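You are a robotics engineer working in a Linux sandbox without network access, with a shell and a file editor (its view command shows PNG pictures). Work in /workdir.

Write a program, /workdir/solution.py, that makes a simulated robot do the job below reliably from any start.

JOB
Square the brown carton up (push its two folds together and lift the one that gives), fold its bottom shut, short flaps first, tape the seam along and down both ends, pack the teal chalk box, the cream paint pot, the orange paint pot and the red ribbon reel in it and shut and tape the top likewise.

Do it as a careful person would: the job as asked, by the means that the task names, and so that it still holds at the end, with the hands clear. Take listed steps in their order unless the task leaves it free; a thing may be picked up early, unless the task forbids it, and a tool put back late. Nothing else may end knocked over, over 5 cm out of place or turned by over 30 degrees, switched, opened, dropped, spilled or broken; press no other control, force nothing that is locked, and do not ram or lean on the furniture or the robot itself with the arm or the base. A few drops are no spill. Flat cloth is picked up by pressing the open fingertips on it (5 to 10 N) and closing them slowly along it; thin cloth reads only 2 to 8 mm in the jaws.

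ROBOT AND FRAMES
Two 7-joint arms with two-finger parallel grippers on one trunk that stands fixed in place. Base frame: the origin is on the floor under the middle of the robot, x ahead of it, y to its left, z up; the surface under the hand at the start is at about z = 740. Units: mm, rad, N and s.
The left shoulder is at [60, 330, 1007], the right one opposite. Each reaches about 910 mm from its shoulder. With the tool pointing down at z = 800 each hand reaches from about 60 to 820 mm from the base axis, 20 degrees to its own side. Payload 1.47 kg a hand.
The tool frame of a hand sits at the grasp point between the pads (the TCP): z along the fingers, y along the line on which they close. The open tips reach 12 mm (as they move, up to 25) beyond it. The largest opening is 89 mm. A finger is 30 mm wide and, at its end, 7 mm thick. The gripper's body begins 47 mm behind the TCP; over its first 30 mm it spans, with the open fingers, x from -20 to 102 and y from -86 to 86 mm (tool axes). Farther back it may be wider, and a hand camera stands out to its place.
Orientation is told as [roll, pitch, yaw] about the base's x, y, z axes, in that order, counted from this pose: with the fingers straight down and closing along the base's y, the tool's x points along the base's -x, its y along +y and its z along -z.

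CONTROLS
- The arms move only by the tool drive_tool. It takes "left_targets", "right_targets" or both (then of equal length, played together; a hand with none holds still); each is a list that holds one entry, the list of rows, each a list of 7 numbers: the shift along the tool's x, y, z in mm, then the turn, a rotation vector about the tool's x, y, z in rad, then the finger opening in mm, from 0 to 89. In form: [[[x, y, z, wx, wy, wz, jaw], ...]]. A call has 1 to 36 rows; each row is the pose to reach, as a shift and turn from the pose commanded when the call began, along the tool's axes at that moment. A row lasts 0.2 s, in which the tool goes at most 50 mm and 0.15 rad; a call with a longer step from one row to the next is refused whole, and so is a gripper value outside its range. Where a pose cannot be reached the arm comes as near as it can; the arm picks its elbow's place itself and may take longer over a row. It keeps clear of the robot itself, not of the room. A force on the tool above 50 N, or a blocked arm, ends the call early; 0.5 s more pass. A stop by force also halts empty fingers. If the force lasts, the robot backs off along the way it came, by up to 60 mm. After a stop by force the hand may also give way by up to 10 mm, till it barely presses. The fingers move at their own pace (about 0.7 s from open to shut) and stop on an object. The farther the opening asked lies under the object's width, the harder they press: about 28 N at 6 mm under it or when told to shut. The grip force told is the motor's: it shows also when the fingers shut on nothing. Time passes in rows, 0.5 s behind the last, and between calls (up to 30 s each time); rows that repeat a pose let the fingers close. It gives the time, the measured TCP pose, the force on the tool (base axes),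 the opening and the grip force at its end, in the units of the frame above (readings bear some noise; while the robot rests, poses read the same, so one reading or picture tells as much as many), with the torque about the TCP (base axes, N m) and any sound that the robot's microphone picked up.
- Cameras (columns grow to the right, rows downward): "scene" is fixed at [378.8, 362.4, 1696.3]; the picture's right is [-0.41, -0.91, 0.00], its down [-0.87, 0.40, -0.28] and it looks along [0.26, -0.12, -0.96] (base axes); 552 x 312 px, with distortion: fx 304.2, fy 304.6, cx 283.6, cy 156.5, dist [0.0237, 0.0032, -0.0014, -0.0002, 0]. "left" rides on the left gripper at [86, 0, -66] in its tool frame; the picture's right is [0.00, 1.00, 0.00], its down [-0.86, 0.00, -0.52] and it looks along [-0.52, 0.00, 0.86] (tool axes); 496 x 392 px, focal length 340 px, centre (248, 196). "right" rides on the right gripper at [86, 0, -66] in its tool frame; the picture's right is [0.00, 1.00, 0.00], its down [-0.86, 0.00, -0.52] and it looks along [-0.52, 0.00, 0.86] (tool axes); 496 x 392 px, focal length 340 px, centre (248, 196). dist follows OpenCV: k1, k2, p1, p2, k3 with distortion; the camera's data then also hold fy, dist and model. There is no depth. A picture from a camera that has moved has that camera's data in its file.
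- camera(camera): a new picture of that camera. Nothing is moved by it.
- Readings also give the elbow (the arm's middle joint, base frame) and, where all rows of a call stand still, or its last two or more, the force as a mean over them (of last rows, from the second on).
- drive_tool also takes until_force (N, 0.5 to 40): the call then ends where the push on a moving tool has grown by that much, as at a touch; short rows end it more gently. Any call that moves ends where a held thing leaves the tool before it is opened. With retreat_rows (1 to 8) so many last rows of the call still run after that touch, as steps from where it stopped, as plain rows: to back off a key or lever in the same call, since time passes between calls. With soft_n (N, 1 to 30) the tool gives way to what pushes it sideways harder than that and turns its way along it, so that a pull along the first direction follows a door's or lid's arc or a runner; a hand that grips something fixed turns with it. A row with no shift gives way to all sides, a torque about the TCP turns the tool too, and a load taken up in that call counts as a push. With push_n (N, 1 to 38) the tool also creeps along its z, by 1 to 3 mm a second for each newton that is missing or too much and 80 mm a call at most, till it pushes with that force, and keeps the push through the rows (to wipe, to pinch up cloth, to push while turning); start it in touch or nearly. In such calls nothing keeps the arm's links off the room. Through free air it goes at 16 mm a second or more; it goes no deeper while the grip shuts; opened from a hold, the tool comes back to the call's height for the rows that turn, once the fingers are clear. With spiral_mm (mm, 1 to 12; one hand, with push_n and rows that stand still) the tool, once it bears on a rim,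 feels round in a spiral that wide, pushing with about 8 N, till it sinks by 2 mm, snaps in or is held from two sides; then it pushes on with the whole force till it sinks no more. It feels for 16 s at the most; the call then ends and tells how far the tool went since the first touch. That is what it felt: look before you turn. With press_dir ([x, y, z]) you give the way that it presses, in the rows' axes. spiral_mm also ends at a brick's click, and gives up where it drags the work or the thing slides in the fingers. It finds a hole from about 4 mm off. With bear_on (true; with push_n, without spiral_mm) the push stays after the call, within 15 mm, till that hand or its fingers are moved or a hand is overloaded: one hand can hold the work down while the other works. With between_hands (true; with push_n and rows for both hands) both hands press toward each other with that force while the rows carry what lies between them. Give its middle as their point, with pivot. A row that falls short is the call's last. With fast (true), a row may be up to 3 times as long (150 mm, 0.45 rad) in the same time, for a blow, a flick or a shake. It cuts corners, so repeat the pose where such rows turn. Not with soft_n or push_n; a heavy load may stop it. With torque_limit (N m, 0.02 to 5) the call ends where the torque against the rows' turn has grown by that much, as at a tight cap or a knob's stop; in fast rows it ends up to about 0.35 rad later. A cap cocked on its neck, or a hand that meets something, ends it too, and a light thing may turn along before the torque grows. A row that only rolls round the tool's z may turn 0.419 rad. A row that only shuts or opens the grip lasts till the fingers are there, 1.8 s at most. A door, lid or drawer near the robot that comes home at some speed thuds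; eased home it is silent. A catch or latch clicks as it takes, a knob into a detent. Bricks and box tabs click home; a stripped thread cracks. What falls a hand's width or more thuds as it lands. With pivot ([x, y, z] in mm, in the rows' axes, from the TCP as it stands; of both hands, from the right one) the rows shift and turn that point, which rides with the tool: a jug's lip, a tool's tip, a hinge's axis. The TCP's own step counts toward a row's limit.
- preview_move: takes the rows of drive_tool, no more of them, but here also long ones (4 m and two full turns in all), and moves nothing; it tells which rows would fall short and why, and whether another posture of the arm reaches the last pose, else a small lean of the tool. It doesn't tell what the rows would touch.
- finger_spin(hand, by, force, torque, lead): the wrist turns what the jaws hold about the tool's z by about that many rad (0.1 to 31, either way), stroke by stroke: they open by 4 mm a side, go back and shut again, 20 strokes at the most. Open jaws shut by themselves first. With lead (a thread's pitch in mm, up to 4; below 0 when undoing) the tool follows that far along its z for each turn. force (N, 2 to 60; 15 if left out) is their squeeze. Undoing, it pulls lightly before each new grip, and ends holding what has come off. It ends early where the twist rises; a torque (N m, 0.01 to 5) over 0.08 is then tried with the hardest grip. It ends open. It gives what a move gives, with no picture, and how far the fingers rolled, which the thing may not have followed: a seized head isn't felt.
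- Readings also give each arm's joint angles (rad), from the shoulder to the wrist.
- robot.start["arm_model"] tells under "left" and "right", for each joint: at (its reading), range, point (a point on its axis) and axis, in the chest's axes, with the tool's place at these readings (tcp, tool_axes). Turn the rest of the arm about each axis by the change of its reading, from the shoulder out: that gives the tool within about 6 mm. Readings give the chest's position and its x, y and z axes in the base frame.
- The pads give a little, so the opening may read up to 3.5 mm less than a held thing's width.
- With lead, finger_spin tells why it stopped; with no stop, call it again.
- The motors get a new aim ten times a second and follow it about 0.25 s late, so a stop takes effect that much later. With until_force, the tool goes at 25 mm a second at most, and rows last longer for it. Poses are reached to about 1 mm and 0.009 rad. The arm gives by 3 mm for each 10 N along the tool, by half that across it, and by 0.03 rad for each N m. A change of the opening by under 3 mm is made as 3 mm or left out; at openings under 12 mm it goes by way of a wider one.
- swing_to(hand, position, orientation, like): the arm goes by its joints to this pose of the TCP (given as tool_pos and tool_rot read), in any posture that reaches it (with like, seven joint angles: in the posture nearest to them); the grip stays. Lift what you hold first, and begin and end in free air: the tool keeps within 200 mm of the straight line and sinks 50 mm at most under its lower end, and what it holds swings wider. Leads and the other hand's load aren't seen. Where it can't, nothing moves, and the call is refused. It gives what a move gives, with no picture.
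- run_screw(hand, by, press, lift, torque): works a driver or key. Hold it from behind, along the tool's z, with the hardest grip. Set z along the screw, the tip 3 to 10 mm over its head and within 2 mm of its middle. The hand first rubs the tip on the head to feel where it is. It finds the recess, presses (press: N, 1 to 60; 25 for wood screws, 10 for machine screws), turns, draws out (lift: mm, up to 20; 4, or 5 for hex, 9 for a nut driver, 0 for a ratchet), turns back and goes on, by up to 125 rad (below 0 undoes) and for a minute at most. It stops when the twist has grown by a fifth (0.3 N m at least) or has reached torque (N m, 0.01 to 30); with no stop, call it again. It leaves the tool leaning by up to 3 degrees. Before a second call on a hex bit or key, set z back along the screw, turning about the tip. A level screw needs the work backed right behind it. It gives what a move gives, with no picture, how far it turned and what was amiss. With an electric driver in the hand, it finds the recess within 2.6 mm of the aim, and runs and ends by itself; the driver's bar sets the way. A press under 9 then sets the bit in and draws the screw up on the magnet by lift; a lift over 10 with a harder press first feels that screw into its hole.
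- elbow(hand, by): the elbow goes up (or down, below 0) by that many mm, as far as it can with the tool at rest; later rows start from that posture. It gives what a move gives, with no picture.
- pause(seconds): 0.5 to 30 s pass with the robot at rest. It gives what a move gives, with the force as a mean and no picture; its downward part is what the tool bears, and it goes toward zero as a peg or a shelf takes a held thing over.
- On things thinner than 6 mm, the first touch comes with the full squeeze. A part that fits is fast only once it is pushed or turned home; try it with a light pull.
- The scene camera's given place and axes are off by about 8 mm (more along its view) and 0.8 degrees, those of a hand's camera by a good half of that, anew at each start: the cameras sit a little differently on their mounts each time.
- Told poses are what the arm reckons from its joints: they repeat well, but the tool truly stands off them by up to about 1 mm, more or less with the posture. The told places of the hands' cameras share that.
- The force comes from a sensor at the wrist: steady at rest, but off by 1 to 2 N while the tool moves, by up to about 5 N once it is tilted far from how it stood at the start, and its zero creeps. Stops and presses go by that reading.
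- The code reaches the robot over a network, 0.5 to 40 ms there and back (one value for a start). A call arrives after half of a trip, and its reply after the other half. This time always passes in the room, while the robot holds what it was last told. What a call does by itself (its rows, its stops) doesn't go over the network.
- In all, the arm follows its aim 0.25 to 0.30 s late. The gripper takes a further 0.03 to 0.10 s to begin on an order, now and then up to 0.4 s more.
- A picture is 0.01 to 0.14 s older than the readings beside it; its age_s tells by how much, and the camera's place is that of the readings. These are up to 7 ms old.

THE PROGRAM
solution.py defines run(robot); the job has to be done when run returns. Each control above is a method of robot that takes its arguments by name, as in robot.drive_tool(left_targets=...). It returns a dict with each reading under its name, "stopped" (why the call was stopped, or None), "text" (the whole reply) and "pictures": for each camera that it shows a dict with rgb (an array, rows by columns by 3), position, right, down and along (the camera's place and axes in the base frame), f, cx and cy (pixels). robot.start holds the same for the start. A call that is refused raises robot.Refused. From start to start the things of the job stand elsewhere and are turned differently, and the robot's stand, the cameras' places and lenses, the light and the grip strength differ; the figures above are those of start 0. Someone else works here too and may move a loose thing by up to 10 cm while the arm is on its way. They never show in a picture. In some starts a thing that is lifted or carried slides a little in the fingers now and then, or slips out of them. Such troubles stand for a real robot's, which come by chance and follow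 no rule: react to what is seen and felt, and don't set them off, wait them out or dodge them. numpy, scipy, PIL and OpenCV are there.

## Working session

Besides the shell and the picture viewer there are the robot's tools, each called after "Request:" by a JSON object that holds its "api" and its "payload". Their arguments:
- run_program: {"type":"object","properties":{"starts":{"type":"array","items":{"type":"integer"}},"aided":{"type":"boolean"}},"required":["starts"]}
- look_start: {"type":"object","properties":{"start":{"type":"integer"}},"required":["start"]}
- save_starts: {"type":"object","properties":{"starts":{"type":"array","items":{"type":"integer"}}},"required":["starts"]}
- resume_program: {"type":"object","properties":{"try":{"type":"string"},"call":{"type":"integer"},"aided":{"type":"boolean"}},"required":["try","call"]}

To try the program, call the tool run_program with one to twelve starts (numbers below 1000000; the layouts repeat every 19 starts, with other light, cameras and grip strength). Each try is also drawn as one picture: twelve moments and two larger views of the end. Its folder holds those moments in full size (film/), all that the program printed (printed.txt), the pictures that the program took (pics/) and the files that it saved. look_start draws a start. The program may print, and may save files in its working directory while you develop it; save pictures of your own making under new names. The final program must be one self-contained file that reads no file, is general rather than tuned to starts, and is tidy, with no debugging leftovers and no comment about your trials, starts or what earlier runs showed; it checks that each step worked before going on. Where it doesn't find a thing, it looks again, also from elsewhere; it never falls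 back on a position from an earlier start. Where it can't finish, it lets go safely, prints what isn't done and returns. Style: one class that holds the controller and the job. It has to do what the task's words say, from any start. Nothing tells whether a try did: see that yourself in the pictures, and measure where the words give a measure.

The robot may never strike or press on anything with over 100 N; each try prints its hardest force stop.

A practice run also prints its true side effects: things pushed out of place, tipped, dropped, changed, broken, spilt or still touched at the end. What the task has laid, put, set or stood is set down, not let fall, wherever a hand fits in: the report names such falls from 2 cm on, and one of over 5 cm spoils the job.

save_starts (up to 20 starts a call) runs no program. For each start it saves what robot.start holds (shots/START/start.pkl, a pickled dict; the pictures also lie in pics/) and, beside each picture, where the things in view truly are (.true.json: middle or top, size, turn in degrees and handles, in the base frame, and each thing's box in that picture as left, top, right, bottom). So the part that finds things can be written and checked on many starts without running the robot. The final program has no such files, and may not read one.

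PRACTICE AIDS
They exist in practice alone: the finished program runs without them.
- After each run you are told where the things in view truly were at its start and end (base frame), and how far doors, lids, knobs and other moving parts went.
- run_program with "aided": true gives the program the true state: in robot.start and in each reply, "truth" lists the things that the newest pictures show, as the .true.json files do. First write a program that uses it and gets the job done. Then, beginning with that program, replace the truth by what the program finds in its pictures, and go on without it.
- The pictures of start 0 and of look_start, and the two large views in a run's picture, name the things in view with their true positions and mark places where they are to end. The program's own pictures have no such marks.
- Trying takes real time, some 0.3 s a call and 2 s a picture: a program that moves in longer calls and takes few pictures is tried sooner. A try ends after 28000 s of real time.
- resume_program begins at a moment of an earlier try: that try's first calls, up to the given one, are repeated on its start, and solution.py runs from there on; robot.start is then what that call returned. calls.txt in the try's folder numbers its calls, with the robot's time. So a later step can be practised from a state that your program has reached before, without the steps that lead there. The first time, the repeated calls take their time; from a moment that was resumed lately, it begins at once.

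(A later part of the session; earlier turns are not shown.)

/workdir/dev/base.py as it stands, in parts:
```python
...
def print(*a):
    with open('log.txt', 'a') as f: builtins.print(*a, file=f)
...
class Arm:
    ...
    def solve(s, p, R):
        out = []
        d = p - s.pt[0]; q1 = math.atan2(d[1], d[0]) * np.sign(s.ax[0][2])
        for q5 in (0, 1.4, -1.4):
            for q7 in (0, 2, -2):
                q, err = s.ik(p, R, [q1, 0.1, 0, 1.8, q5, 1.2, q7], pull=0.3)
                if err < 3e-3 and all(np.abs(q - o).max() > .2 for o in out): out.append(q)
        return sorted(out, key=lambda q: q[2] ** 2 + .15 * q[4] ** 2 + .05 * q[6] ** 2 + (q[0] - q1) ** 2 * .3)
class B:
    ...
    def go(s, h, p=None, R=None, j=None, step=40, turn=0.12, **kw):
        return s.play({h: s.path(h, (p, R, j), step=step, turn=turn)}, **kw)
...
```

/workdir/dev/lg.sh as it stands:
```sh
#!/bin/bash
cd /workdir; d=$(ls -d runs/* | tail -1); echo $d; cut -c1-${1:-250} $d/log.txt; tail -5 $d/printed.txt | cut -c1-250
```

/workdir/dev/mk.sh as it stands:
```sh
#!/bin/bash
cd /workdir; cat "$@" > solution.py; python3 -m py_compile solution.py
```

View /workdir/pics/m.png

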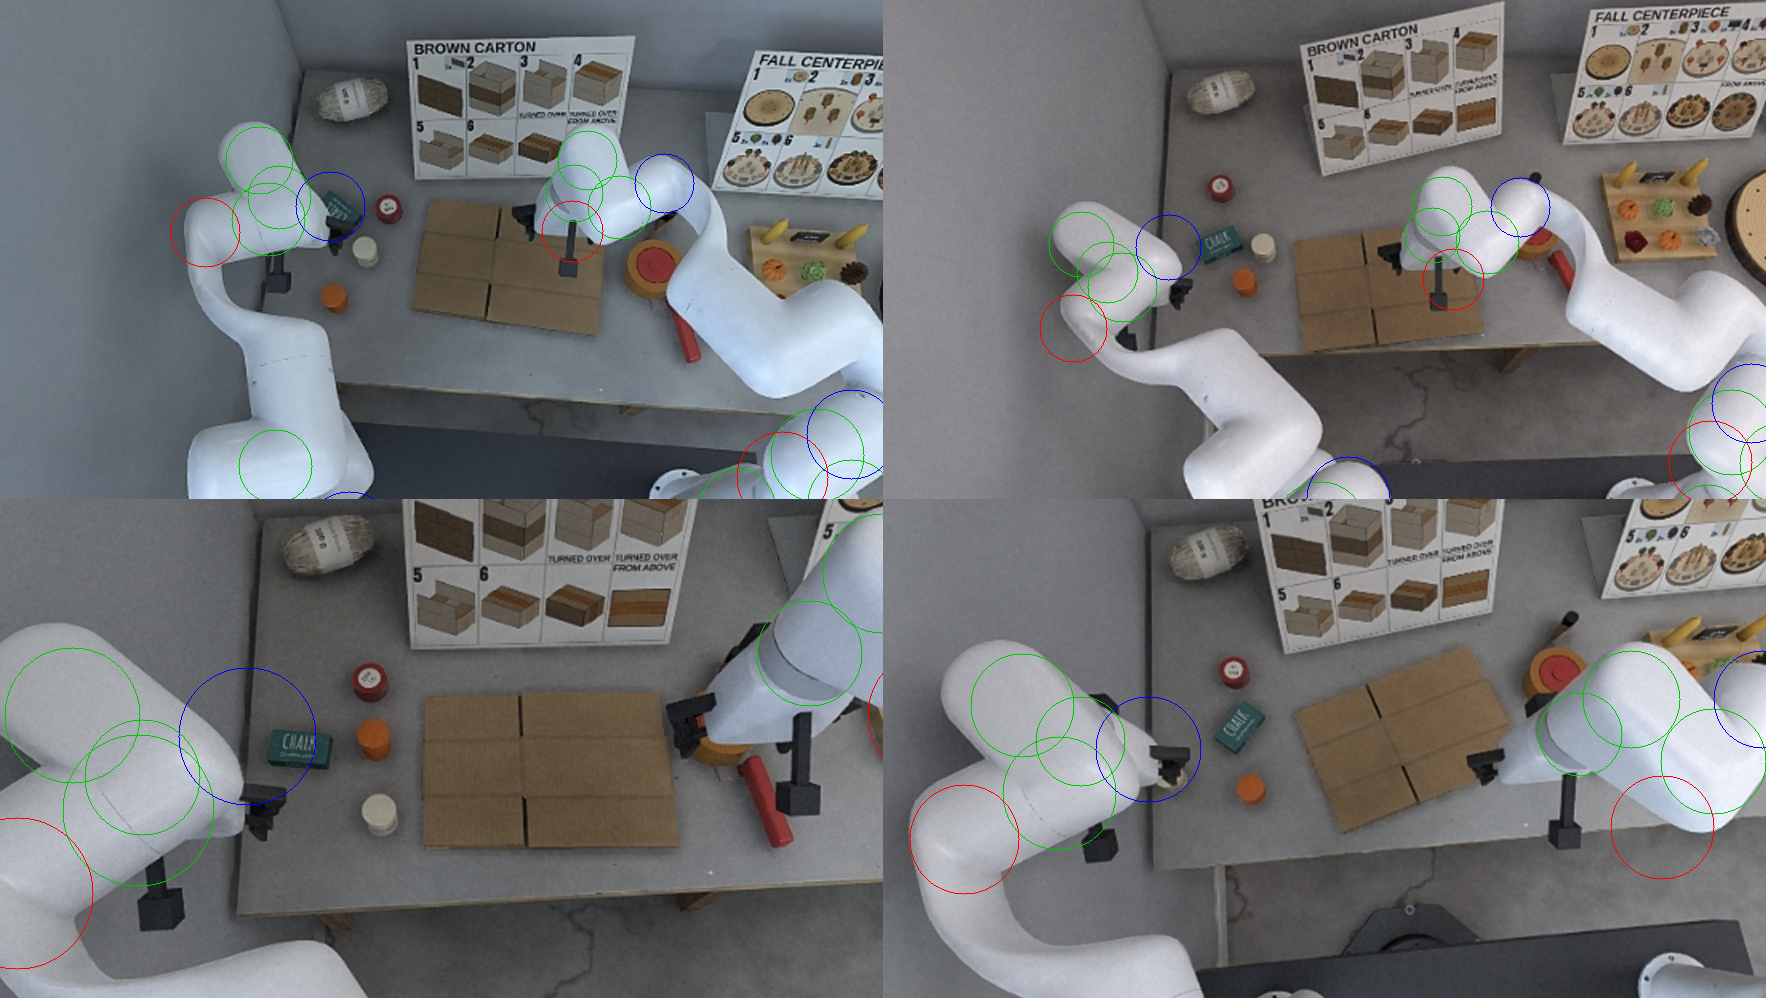

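```bash
mkdir -p /workdir/src && cd /workdir && cat > src/a_head.py <<'E'
"""Squares up a flat carton, tapes its bottom, packs four things in it and tapes its top.

Lengths are in mm and angles in degrees. A pose is (position, rotation matrix); a way point is
(position, rotation matrix, jaw opening). A place on the table is (x, y, yaw).
"""
import itertools
import math

import cv2
import numpy as np
from scipy.optimize import least_squares
from scipy.spatial.transform import Rotation

X, Y, Z = np.eye(3)
HANDS = ('left', 'right')
TOOL_DOWN = np.diag([-1.0, 1.0, -1.0])
TABLE = 740.0


def vec(*values):
    return np.array(values, float)


def unit(v):
    return np.asarray(v, float) / np.linalg.norm(v)


def sin(angle):
    return math.sin(math.radians(angle))


def cos(angle):
    return math.cos(math.radians(angle))


def wrap(angle):
    return (angle + 180) % 360 - 180


def heading(v):
    return math.degrees(math.atan2(v[1], v[0]))


def along(yaw):
    return vec(cos(yaw), sin(yaw), 0)


def turn(axis, angle):
    return Rotation.from_rotvec(unit(axis) * math.radians(angle)).as_matrix()


def rotation_between(a, b):
    """Rotation vector, in a's axes, that takes orientation a to b."""
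    return Rotation.from_matrix(a.T @ b).as_rotvec()


def frame(z, x):
    """The orientation with this z axis and its x axis as near to x as can be."""
    z = unit(z)
    x = unit(x - z * np.dot(x, z))
    return np.column_stack([x, np.cross(z, x), z])


def axes(place, height=0.0):
    """The point at this height over a place on the table, and the place's two level axes."""
    return vec(place[0], place[1], TABLE + height), along(place[2]), along(place[2] + 90)


def tip_reach(opening):
    """How far the fingertips reach beyond the TCP."""
    return math.sqrt(55 ** 2 - (opening / 2 - 9) ** 2) - 29.9


def tool(yaw, lean=0.0):
    """Fingers down and the camera towards yaw; with a lean the fingers point to the camera's side."""
    return frame(-Z * cos(lean) + along(yaw) * sin(lean), along(yaw))


def swing_of(direction):
    """The shortest rotation that takes straight down to this direction."""
    axis = np.cross(-Z, direction)
    if np.linalg.norm(axis) < 1e-9:
        return np.eye(3)
    return turn(axis, math.degrees(math.acos(np.clip(-direction[2], -1, 1))))

E
cat > src/b_motion.py <<'E'

class CartonJob:
    """The controller of both arms, what they see, and the steps of the job."""

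    def __init__(self, robot):
        self.robot = robot
        self.now = robot.start
        self.heard = []
        self.aim = {}
        self.jaw = {hand: min(89.0, robot.start[hand + '_width']) for hand in HANDS}
        self.chain = {hand: self.read_chain(robot.start['arm_model'][hand]) for hand in HANDS}
        self.mount = {camera: np.zeros(6) for camera in HANDS + ('scene',)}
        self.grey = {}
        self.places = {}
        self.sync()

    # Readings

    def pose(self, hand):
        rotation = Rotation.from_euler('xyz', self.now[hand + '_tool_rot']).as_matrix()
        return vec(*self.now[hand + '_tool_pos']), rotation @ TOOL_DOWN

    def force(self, hand):
        return vec(*self.now[hand + '_ft_force'])

    def width(self, hand):
        return self.now[hand + '_width']

    def joints(self, hand):
        return vec(*self.now[hand + '_joint angles'])

    def sync(self, hands=HANDS):
        for hand in hands:
            self.aim[hand] = self.pose(hand)

    def note(self, reply):
        self.now = reply
        if reply.get('heard'):
            self.heard.append(reply['heard'])
        return reply

    # The arms' kinematics and the room that they take

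    def read_chain(self, model):
        chest = vec(*self.now['chest position'])
        axis = np.array([unit(a) for a in model['axis']])
        cross = [np.cross(np.eye(3), a) for a in axis]
        return dict(at=vec(*model['at']), range=np.array(model['range']).T, axis=axis, cross=cross,
                    cross2=[k @ k for k in cross], point=np.array(model['point']) + chest,
                    tcp=vec(*model['tcp']) + chest,
                    rotation=Rotation.from_matrix(np.array(model['tool_axes']).T).as_matrix())

    def forward(self, hand, q):
        """The tool's pose, and each joint's point and axis, at these joint angles."""
        chain = self.chain[hand]
        rotation, shift = np.eye(3), np.zeros(3)
        points, directions = np.empty((7, 3)), np.empty((7, 3))
        for i, angle in enumerate(q - chain['at']):
            points[i] = rotation @ chain['point'][i] + shift
            directions[i] = rotation @ chain['axis'][i]
            rotation = rotation + rotation @ (math.sin(angle) * chain['cross'][i]
                                              + (1 - math.cos(angle)) * chain['cross2'][i])
            shift = points[i] - rotation @ chain['point'][i]
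        return rotation @ chain['tcp'] + shift, rotation @ chain['rotation'], points, directions

    def inverse(self, hand, position, rotation):
        """Joint angles with the elbow up for this pose, or None if there are none."""
        low, high = self.chain[hand]['range']
        sense = self.chain[hand]['axis'][0][2]
        bearing = heading(position - rotation[:, 2] * 247 - self.chain[hand]['point'][0])
        roll = self.twist(hand, position, rotation) - bearing
        q = vec(math.radians(bearing) * sense, 0.1, 0, 1.8, 0, 1.2, -math.radians(roll) * sense)
        for _ in range(40):
            at, facing, points, directions = self.forward(hand, q)
            error = np.r_[(position - at) / 300, facing @ rotation_between(facing, rotation)]
            if np.linalg.norm(error) < 2e-3:
                return q
            jacobian = np.vstack([np.cross(directions, at - points).T / 300, directions.T])
            eased = jacobian.T * vec(1, 1, 0.15, 1, 1, 1, 1)[:, None]
            step = eased @ np.linalg.solve(jacobian @ eased + 1e-3 * np.eye(6), error)
            q = np.clip(q + step * min(1, 0.4 / np.abs(step).max()), low + 0.04, high - 0.04)
        return None

    def twist(self, hand, position, rotation):
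        """The camera's yaw, counted so that the last joint needn't pass its limit."""
        yaw = heading((swing_of(rotation[:, 2]).T @ rotation)[:, 0])
        bearing = heading(position - rotation[:, 2] * 247 - self.chain[hand]['point'][0])
        return bearing + wrap(yaw - bearing)

    @staticmethod
    def hand_balls(position, rotation, opening):
        """Balls (x, y, z, radius) that make up a hand with its camera and wrist."""
        tip, half = tip_reach(opening), opening / 2
        balls = [(0, 0, -122, 40), (-30, 0, -103, 27), (89, 0, -80, 21), (55, 0, -92, 14),
                 (0, 0, -170, 42), (0, 0, -215, 43), (0, 0, -262, 45)]
        for side in (-1, 1):
            balls += [(x, side * (half + 3), tip - 6, 6) for x in (-9, 9)]
            balls += [(0, side * (half + 9), tip - 32, 15), (0, side * (44 + 0.7 * half), -50, 13),
                      (0, side * 15, -80, 37)]
        balls = np.array(balls, float)
        balls[:, :3] = balls[:, :3] @ rotation.T + position
        return balls

    def arm_balls(self, hand, q):
        """Balls that make up the elbow and the forearm, which bows to the outer side."""
        _, _, points, directions = self.forward(hand, q)
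        elbow, wrist = points[3], points[5]
        bow = directions[5] * (72 if hand == 'left' else -72)
        balls = [(*(elbow + directions[3] * side), 52) for side in (-40, 40)]
        balls += [(*(elbow + (wrist - elbow) * part), 48) for part in (0.25, 0.45, 1)]
        balls += [(*(wrist + bow), 42), (*(wrist + bow + (elbow - wrist) * 0.25), 36)]
        return np.array(balls)

    @staticmethod
    def gap(balls, blocks):
        """Least gap between balls and upright blocks (x, y, yaw, half length, half width, rounding, top)."""
        blocks = np.array(blocks, float)
        dx, dy = (balls[:, None, i] - blocks[:, i] for i in (0, 1))
        c, s = np.cos(np.radians(blocks[:, 2])), np.sin(np.radians(blocks[:, 2]))
        a, b = np.abs(dx * c + dy * s) - blocks[:, 3], np.abs(dy * c - dx * s) - blocks[:, 4]
        level = np.hypot(np.maximum(a, 0), np.maximum(b, 0)) + np.minimum(np.maximum(a, b), 0) - blocks[:, 5]
        up = balls[:, None, 2] - blocks[:, 6]
        outside = np.hypot(np.maximum(level, 0), np.maximum(up, 0))
        return float((outside + np.minimum(np.maximum(level, up), 0) - balls[:, None, 3]).min())

    # Moving

    def play(self, paths, **options):
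        """Drives the hands through their rows; False if the robot stopped or fell short."""
        count = max(len(path) for path in paths.values())
        paths = {hand: path + path[-1:] * (count - len(path)) for hand, path in paths.items()}
        for first in range(0, count, 36):
            targets = {}
            for hand, path in paths.items():
                origin, basis = self.aim[hand]
                targets[hand + '_targets'] = [[
                    [float(value) for value in (*(basis.T @ (p - origin)), *rotation_between(basis, r), jaw)]
                    for p, r, jaw in path[first:first + 36]]]
            reply = self.note(self.robot.drive_tool(**targets, **options))
            for hand, path in paths.items():
                position, rotation, self.jaw[hand] = path[first:first + 36][-1]
                self.aim[hand] = (position, rotation)
            if reply['stopped']:
                self.sync()
                return False
            short = [hand for hand in paths if hand + ' hand out of reach' in reply['text'] and self.is_off(hand)]
            if short:
                self.sync(short)
                return False
        return True

    def is_off(self, hand):
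        """Whether the tool stands farther from its aim than its load explains."""
        position, rotation = self.pose(hand)
        load = np.linalg.norm(self.force(hand))
        return (np.linalg.norm(position - self.aim[hand][0]) > 2 + 0.8 * load
                or np.linalg.norm(rotation_between(rotation, self.aim[hand][1])) > 0.015 + 0.008 * load)

    def way(self, hand, way=None):
        """A way point, completed from the hand's present aim."""
        present = (*self.aim[hand], self.jaw[hand])
        way = tuple(way or ()) + (None,) * 3
        return tuple(old if new is None else new for old, new in zip(present, way))

    @staticmethod
    def rows_for(a, b, step, spin):
        return max(1, math.ceil(max(np.linalg.norm(b[0] - a[0]) / step,
                                    np.linalg.norm(rotation_between(a[1], b[1])) / spin)))

    @staticmethod
    def between(a, b, count):
        spin = rotation_between(a[1], b[1])
        return [(a[0] + (b[0] - a[0]) * part, a[1] @ Rotation.from_rotvec(spin * part).as_matrix(), b[2])
                for part in np.arange(1, count + 1) / count]

    def move(self, hand, *ways, step=30, spin=0.1, rest=0, **options):
        """Straight lines through the way points; step and spin are the most that a row may go."""
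        path = [self.way(hand)]
        for way in ways:
            way = self.way(hand, way)
            path += self.between(path[-1], way, self.rows_for(path[-1], way, step, spin))
        return self.play({hand: path[1:] + path[-1:] * rest}, **options)

    def move_both(self, *pairs, step=30, spin=0.1, rest=0, **options):
        """As move, with a (left, right) pair of way points that are reached together."""
        paths = {hand: [self.way(hand)] for hand in HANDS}
        for pair in pairs:
            ends = {hand: self.way(hand, way) for hand, way in zip(HANDS, pair)}
            count = max(self.rows_for(paths[hand][-1], ends[hand], step, spin) for hand in HANDS)
            for hand in HANDS:
                paths[hand] += self.between(paths[hand][-1], ends[hand], count)
        return self.play({hand: path[1:] + path[-1:] * rest for hand, path in paths.items()}, **options)

    def shift(self, hand, by, **options):
        return self.move(hand, (self.aim[hand][0] + by,), **options)

    def grip(self, hand, opening):
        return self.move(hand, (None, None, opening), rest=1)

    def flight(self, hand, goal, height, pace):
        """Rows that rise to a height, cross over and come down to the goal, easing in and out."""
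        start, goal = self.way(hand), self.way(hand, goal)
        twists = [self.twist(hand, *start[:2]), self.twist(hand, *goal[:2])]
        sense = self.chain[hand]['axis'][0][2]
        q = self.joints(hand)
        if abs(q[6]) > 2.2:
            twists[0] += 360 * round((math.degrees((q[0] - q[6]) * sense) - twists[0]) / 360)
        high = [vec(*way[0][:2], max(way[0][2], height)) for way in (start, goal)]

        def crossing(part):
            facing = unit(start[1][:, 2] * (1 - part) + goal[1][:, 2] * part)
            return (high[0] + (high[1] - high[0]) * part,
                    swing_of(facing) @ tool(twists[0] + (twists[1] - twists[0]) * part), goal[2])

        course = self.between(start, (high[0], *start[1:]), 20)
        course += [crossing(part) for part in np.arange(1, 61) / 60]
        course += self.between((high[1], *goal[1:]), goal, 20)
        course.insert(0, start)
        cost = np.cumsum([0] + [max(np.linalg.norm(b[0] - a[0]) / 45,
                                    np.linalg.norm(rotation_between(a[1], b[1])) / 0.135, 1e-6)
                                for a, b in zip(course, course[1:])]) / pace
        speeds = np.ones(math.ceil(cost[-1]) + 3)
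        for stop in range(0, 200, 36):
            for offset, speed in ((0, 0.3), (-1, 0.3), (1, 0.7), (-2, 0.7)):
                if 0 <= stop + offset < len(speeds):
                    speeds[stop + offset] = speed
        speeds = np.r_[speeds, np.ones(len(speeds) // 18), 0.7, 0.3]
        rows = []
        for at in np.interp(np.cumsum(speeds) / speeds.sum() * cost[-1], cost, np.arange(len(cost))):
            i = min(int(at), len(course) - 2)
            a, b = course[i], course[i + 1]
            spin = Rotation.from_rotvec(rotation_between(a[1], b[1]) * (at - i)).as_matrix()
            rows.append((a[0] + (b[0] - a[0]) * (at - i), a[1] @ spin, b[2]))
        return rows

    def fly(self, height=0.0, pace=1.0, **goals):
        """Takes one hand or both through free air to their goals."""
        return self.play({hand: self.flight(hand, goal, height, pace) for hand, goal in goals.items()})

E
cat > dev/hook.py <<'E'

import builtins, pickle, time, sys
np.set_printoptions(precision=1, suppress=True, linewidth=200)
def log(*a):
    with open('log.txt', 'a') as f: builtins.print(*a, file=f)
class Dev(CartonJob):
    def __init__(s, robot):
        s.n = 0; s.truth = {}; s.lt = []; s.np = 0
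        s.keep(robot.start)
        super().__init__(robot)
    def keep(s, rep):
        if not s.aided: return
        s.lt = rep.get('truth') or []
        for t in s.lt: s.truth[t['name']] = t
    aided = True
    def note(s, rep):
        s.n += 1; s.keep(rep)
        for k in rep:
            if 'leant' in k or 'struck' in k or 'touch' in k: log('  #%d >>' % s.n, k, str(rep[k])[:100])
        if rep.get('stopped') and 'as much as was asked' not in rep['stopped']: log('  #%d STOP' % s.n, sys._getframe(3).f_code.co_name, rep['stopped'][:90])
        for l in rep['text'].split('\n'):
            if 'out of reach' in l: log('  #%d SHORT' % s.n, sys._getframe(3).f_code.co_name, l[:5], l[l.find('row'):][:130])
        return super().note(rep)
    def save(s, camera, name):
        rep = s.robot.camera(camera=camera); s.n += 1; s.keep(rep); p = rep['pictures'][camera]
        pickle.dump((dict(p), s.lt, {k: v for k, v in s.now.items() if k.startswith(('left', 'right'))}), open('v_%s.pkl' % name, 'wb'))
        return p
E
cat > dev/c1.py <<'E'
def run(robot):
    j = Dev(robot); pickle.dump({k:v for k,v in robot.start.items() if k!='pictures'},open('start.pkl','wb'))
    parkL=(vec(250,200,1100),tool(0),89); parkR=(vec(250,-230,1100),tool(0),89)
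    j.fly(right=parkR); j.fly(left=parkL); log(j.joints('left'),j.joints('right'))
    j.save('scene','S')
    t=j.truth['brown carton']; c=vec(*t['centre'])+along(t['yaw'])*75; c[2]=0
    x=min(c[0],600)
    j.fly(left=(vec(x,c[1]+150,1080),tool(90)),right=(vec(x,c[1]-170,1080),tool(-90))); j.save('left','L1'); j.save('right','R1'); log(j.joints('left'),j.joints('right'))
    j.fly(left=(vec(x,c[1]+10,1080),tool(-90)),right=(vec(x-30,c[1]-330,1080),tool(0,15))); j.save('left','L2'); j.save('right','R3')
    j.fly(left=(vec(x+20,c[1]+230,1080),tool(0,15)),right=(vec(x,c[1]-80,1080),tool(90))); j.save('left','L3'); j.save('right','R2')
    pickle.dump(j.truth,open('truth.pkl','wb'))
E
dev/mk.sh src/a_head.py src/b_motion.py dev/hook.py dev/c1.py; python3 -c "
import pickle; s=pickle.load(open('shots/0/start.pkl','rb')); print([k for k in s if not k.startswith(('left','right'))])"
```

```text
['stopped', 'text', 'clock', 'chest position', 'chest axes', 'pictures', 'arm_model']
```

Request:
{"api": "run_program", "payload": {"starts": [0], "aided": true}}

```text
start 0: the program ran to its end; ended at 28 s after 12 calls; force stops 0; side effects: none; picture: runs/047_start0/film.png
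truly, at the start (base frame, mm): brown carton middle [608.0, 136.0, 742.0], turned -73.0 degrees; teal chalk box middle [623.0, 425.0, 752.0], turned 69.0 degrees; brown carton inside top [567.0, 124.0, 818.0], turned -73.0 degrees; cream paint pot middle [721.0, 465.0, 767.0], turned -11.0 degrees; orange paint pot middle [546.0, 306.0, 767.0], turned -108.0 degrees; red ribbon reel middle [827.0, 406.0, 755.0], turned 65.0 degrees; brown carton front bottom flap middle [525.0, 111.0, 742.0], turned to 0.0 degrees (shut 90.0, open 0.0); brown carton back bottom flap middle [569.0, -33.0, 751.0], turned to 0.0 degrees (shut 90.0, open 0.0); brown carton left bottom flap middle [519.0, 146.0, 748.0], turned to 0.0 degrees (shut 90.0, open 0.0); brown carton left wall middle [597.0, 170.0, 748.0], turned to 2.0 degrees (shut 90.0, open 0.0); brown carton back wall middle [652.0, -7.0, 751.0], turned to 178.0 degrees (shut 90.0, open 0.0); brown carton left top flap middle [676.0, 194.0, 748.0], turned to 0.0 degrees (shut 90.0, open 0.0); brown carton front top flap middle [690.0, 161.0, 742.0], turned to 0.0 degrees (shut 90.0, open 0.0); brown carton back top flap middle [734.0, 18.0, 751.0], turned to 0.0 degrees (shut 90.0, open 0.0); red tape gun middle [603.0, -267.0, 769.0], turned 34.0 degrees
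truly, at the end (base frame, mm): teal chalk box middle [623.0, 425.0, 752.0], turned 69.0 degrees; brown carton inside top [567.0, 124.0, 818.0], turned -73.0 degrees; cream paint pot middle [721.0, 465.0, 767.0], turned -11.0 degrees; orange paint pot middle [546.0, 306.0, 767.0], turned -108.0 degrees; red ribbon reel middle [827.0, 406.0, 755.0], turned 65.0 degrees; brown carton back bottom flap middle [569.0, -33.0, 751.0], turned to 0.0 degrees (shut 90.0, open 0.0); brown carton back wall middle [652.0, -7.0, 751.0], turned to 178.0 degrees (shut 90.0, open 0.0); brown carton left top flap middle [676.0, 194.0, 748.0], turned to 0.0 degrees (shut 90.0, open 0.0); brown carton left wall middle [597.0, 170.0, 748.0], turned to 2.0 degrees (shut 90.0, open 0.0); brown carton back top flap middle [734.0, 18.0, 751.0], turned to 0.0 degrees (shut 90.0, open 0.0); brown carton front bottom flap middle [525.0, 111.0, 742.0], turned to 0.0 degrees (shut 90.0, open 0.0); brown carton front top flap middle [690.0, 161.0, 742.0], turned to 0.0 degrees (shut 90.0, open 0.0); brown carton left bottom flap middle [519.0, 146.0, 748.0], turned to 0.0 degrees (shut 90.0, open 0.0); red tape gun middle [603.0, -267.0, 769.0], turned 34.0 degrees; carton leaflet middle [940.0, 69.0, 873.0], turned -97.0 degrees
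truly, parts that move: brown carton front bottom flap turns from 90 (shut) to 0 (open) degrees: 0 at the start, 0 to 0 on the way, 0 at the end; brown carton back bottom flap turns from 90 (shut) to 0 (open) degrees: 0 at the start, 0 to 0 on the way, 0 at the end; brown carton left bottom flap turns from 90 (shut) to 0 (open) degrees: 0 at the start, 0 to 0 on the way, 0 at the end; brown carton left wall turns from 90 (shut) to 0 (open) degrees: 2 at the start, 2 to 2 on the way, 2 at the end; brown carton back wall turns from 90 (shut) to 0 (open) degrees: 178 at the start, 178 to 178 on the way, 178 at the end; brown carton left top flap turns from 90 (shut) to 0 (open) degrees: 0 at the start, 0 to 0 on the way, 0 at the end; brown carton front top flap turns from 90 (shut) to 0 (open) degrees: 0 at the start, 0 to 0 on the way, 0 at the end; brown carton back top flap turns from 90 (shut) to 0 (open) degrees: 0 at the start, 0 to 0 on the way, 0 at the end
```

```bash
cd /workdir; dev/lg.sh 200; cat > dev/pk.py <<'E'
import sys,pickle,cv2,numpy as np
# pk.py cols scale files...
cols=int(sys.argv[1]); sc=float(sys.argv[2]); ims=[]
for f in sys.argv[3:]:
    im=pickle.load(open(f,'rb'))[0]['rgb'][:,:,::-1]; im=cv2.resize(im,None,fx=sc,fy=sc,interpolation=cv2.INTER_AREA if sc<1 else cv2.INTER_CUBIC).copy()
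    cv2.putText(im,f.split('/')[-2][-7:]+' '+f.split('/')[-1][2:-4],(3,14),0,.5,(0,255,255),1); ims.append(im)
h=max(i.shape[0] for i in ims); w=max(i.shape[1] for i in ims); M=np.zeros((h*((len(ims)+cols-1)//cols),w*cols,3),np.uint8)
for k,i in enumerate(ims): M[k//cols*h:k//cols*h+i.shape[0],k%cols*w:k%cols*w+i.shape[1]]=i
cv2.imwrite('/workdir/pics/m.png',M)
E
python3 dev/pk.py 4 .8 $(ls -d runs/* | tail -1)/v_*.pkl
```

```text
runs/047_start0
[ 0.5 -0.8  0.1  2.3  0.   1.6  0.5] [ 0.1 -0.9  0.2  2.3  0.1  1.7  0.3]
[ 0.2  0.3  0.   1.4 -0.   1.5  1.8] [ 0.   0.5  0.5  1.2 -0.2  1.6  2.1]
```

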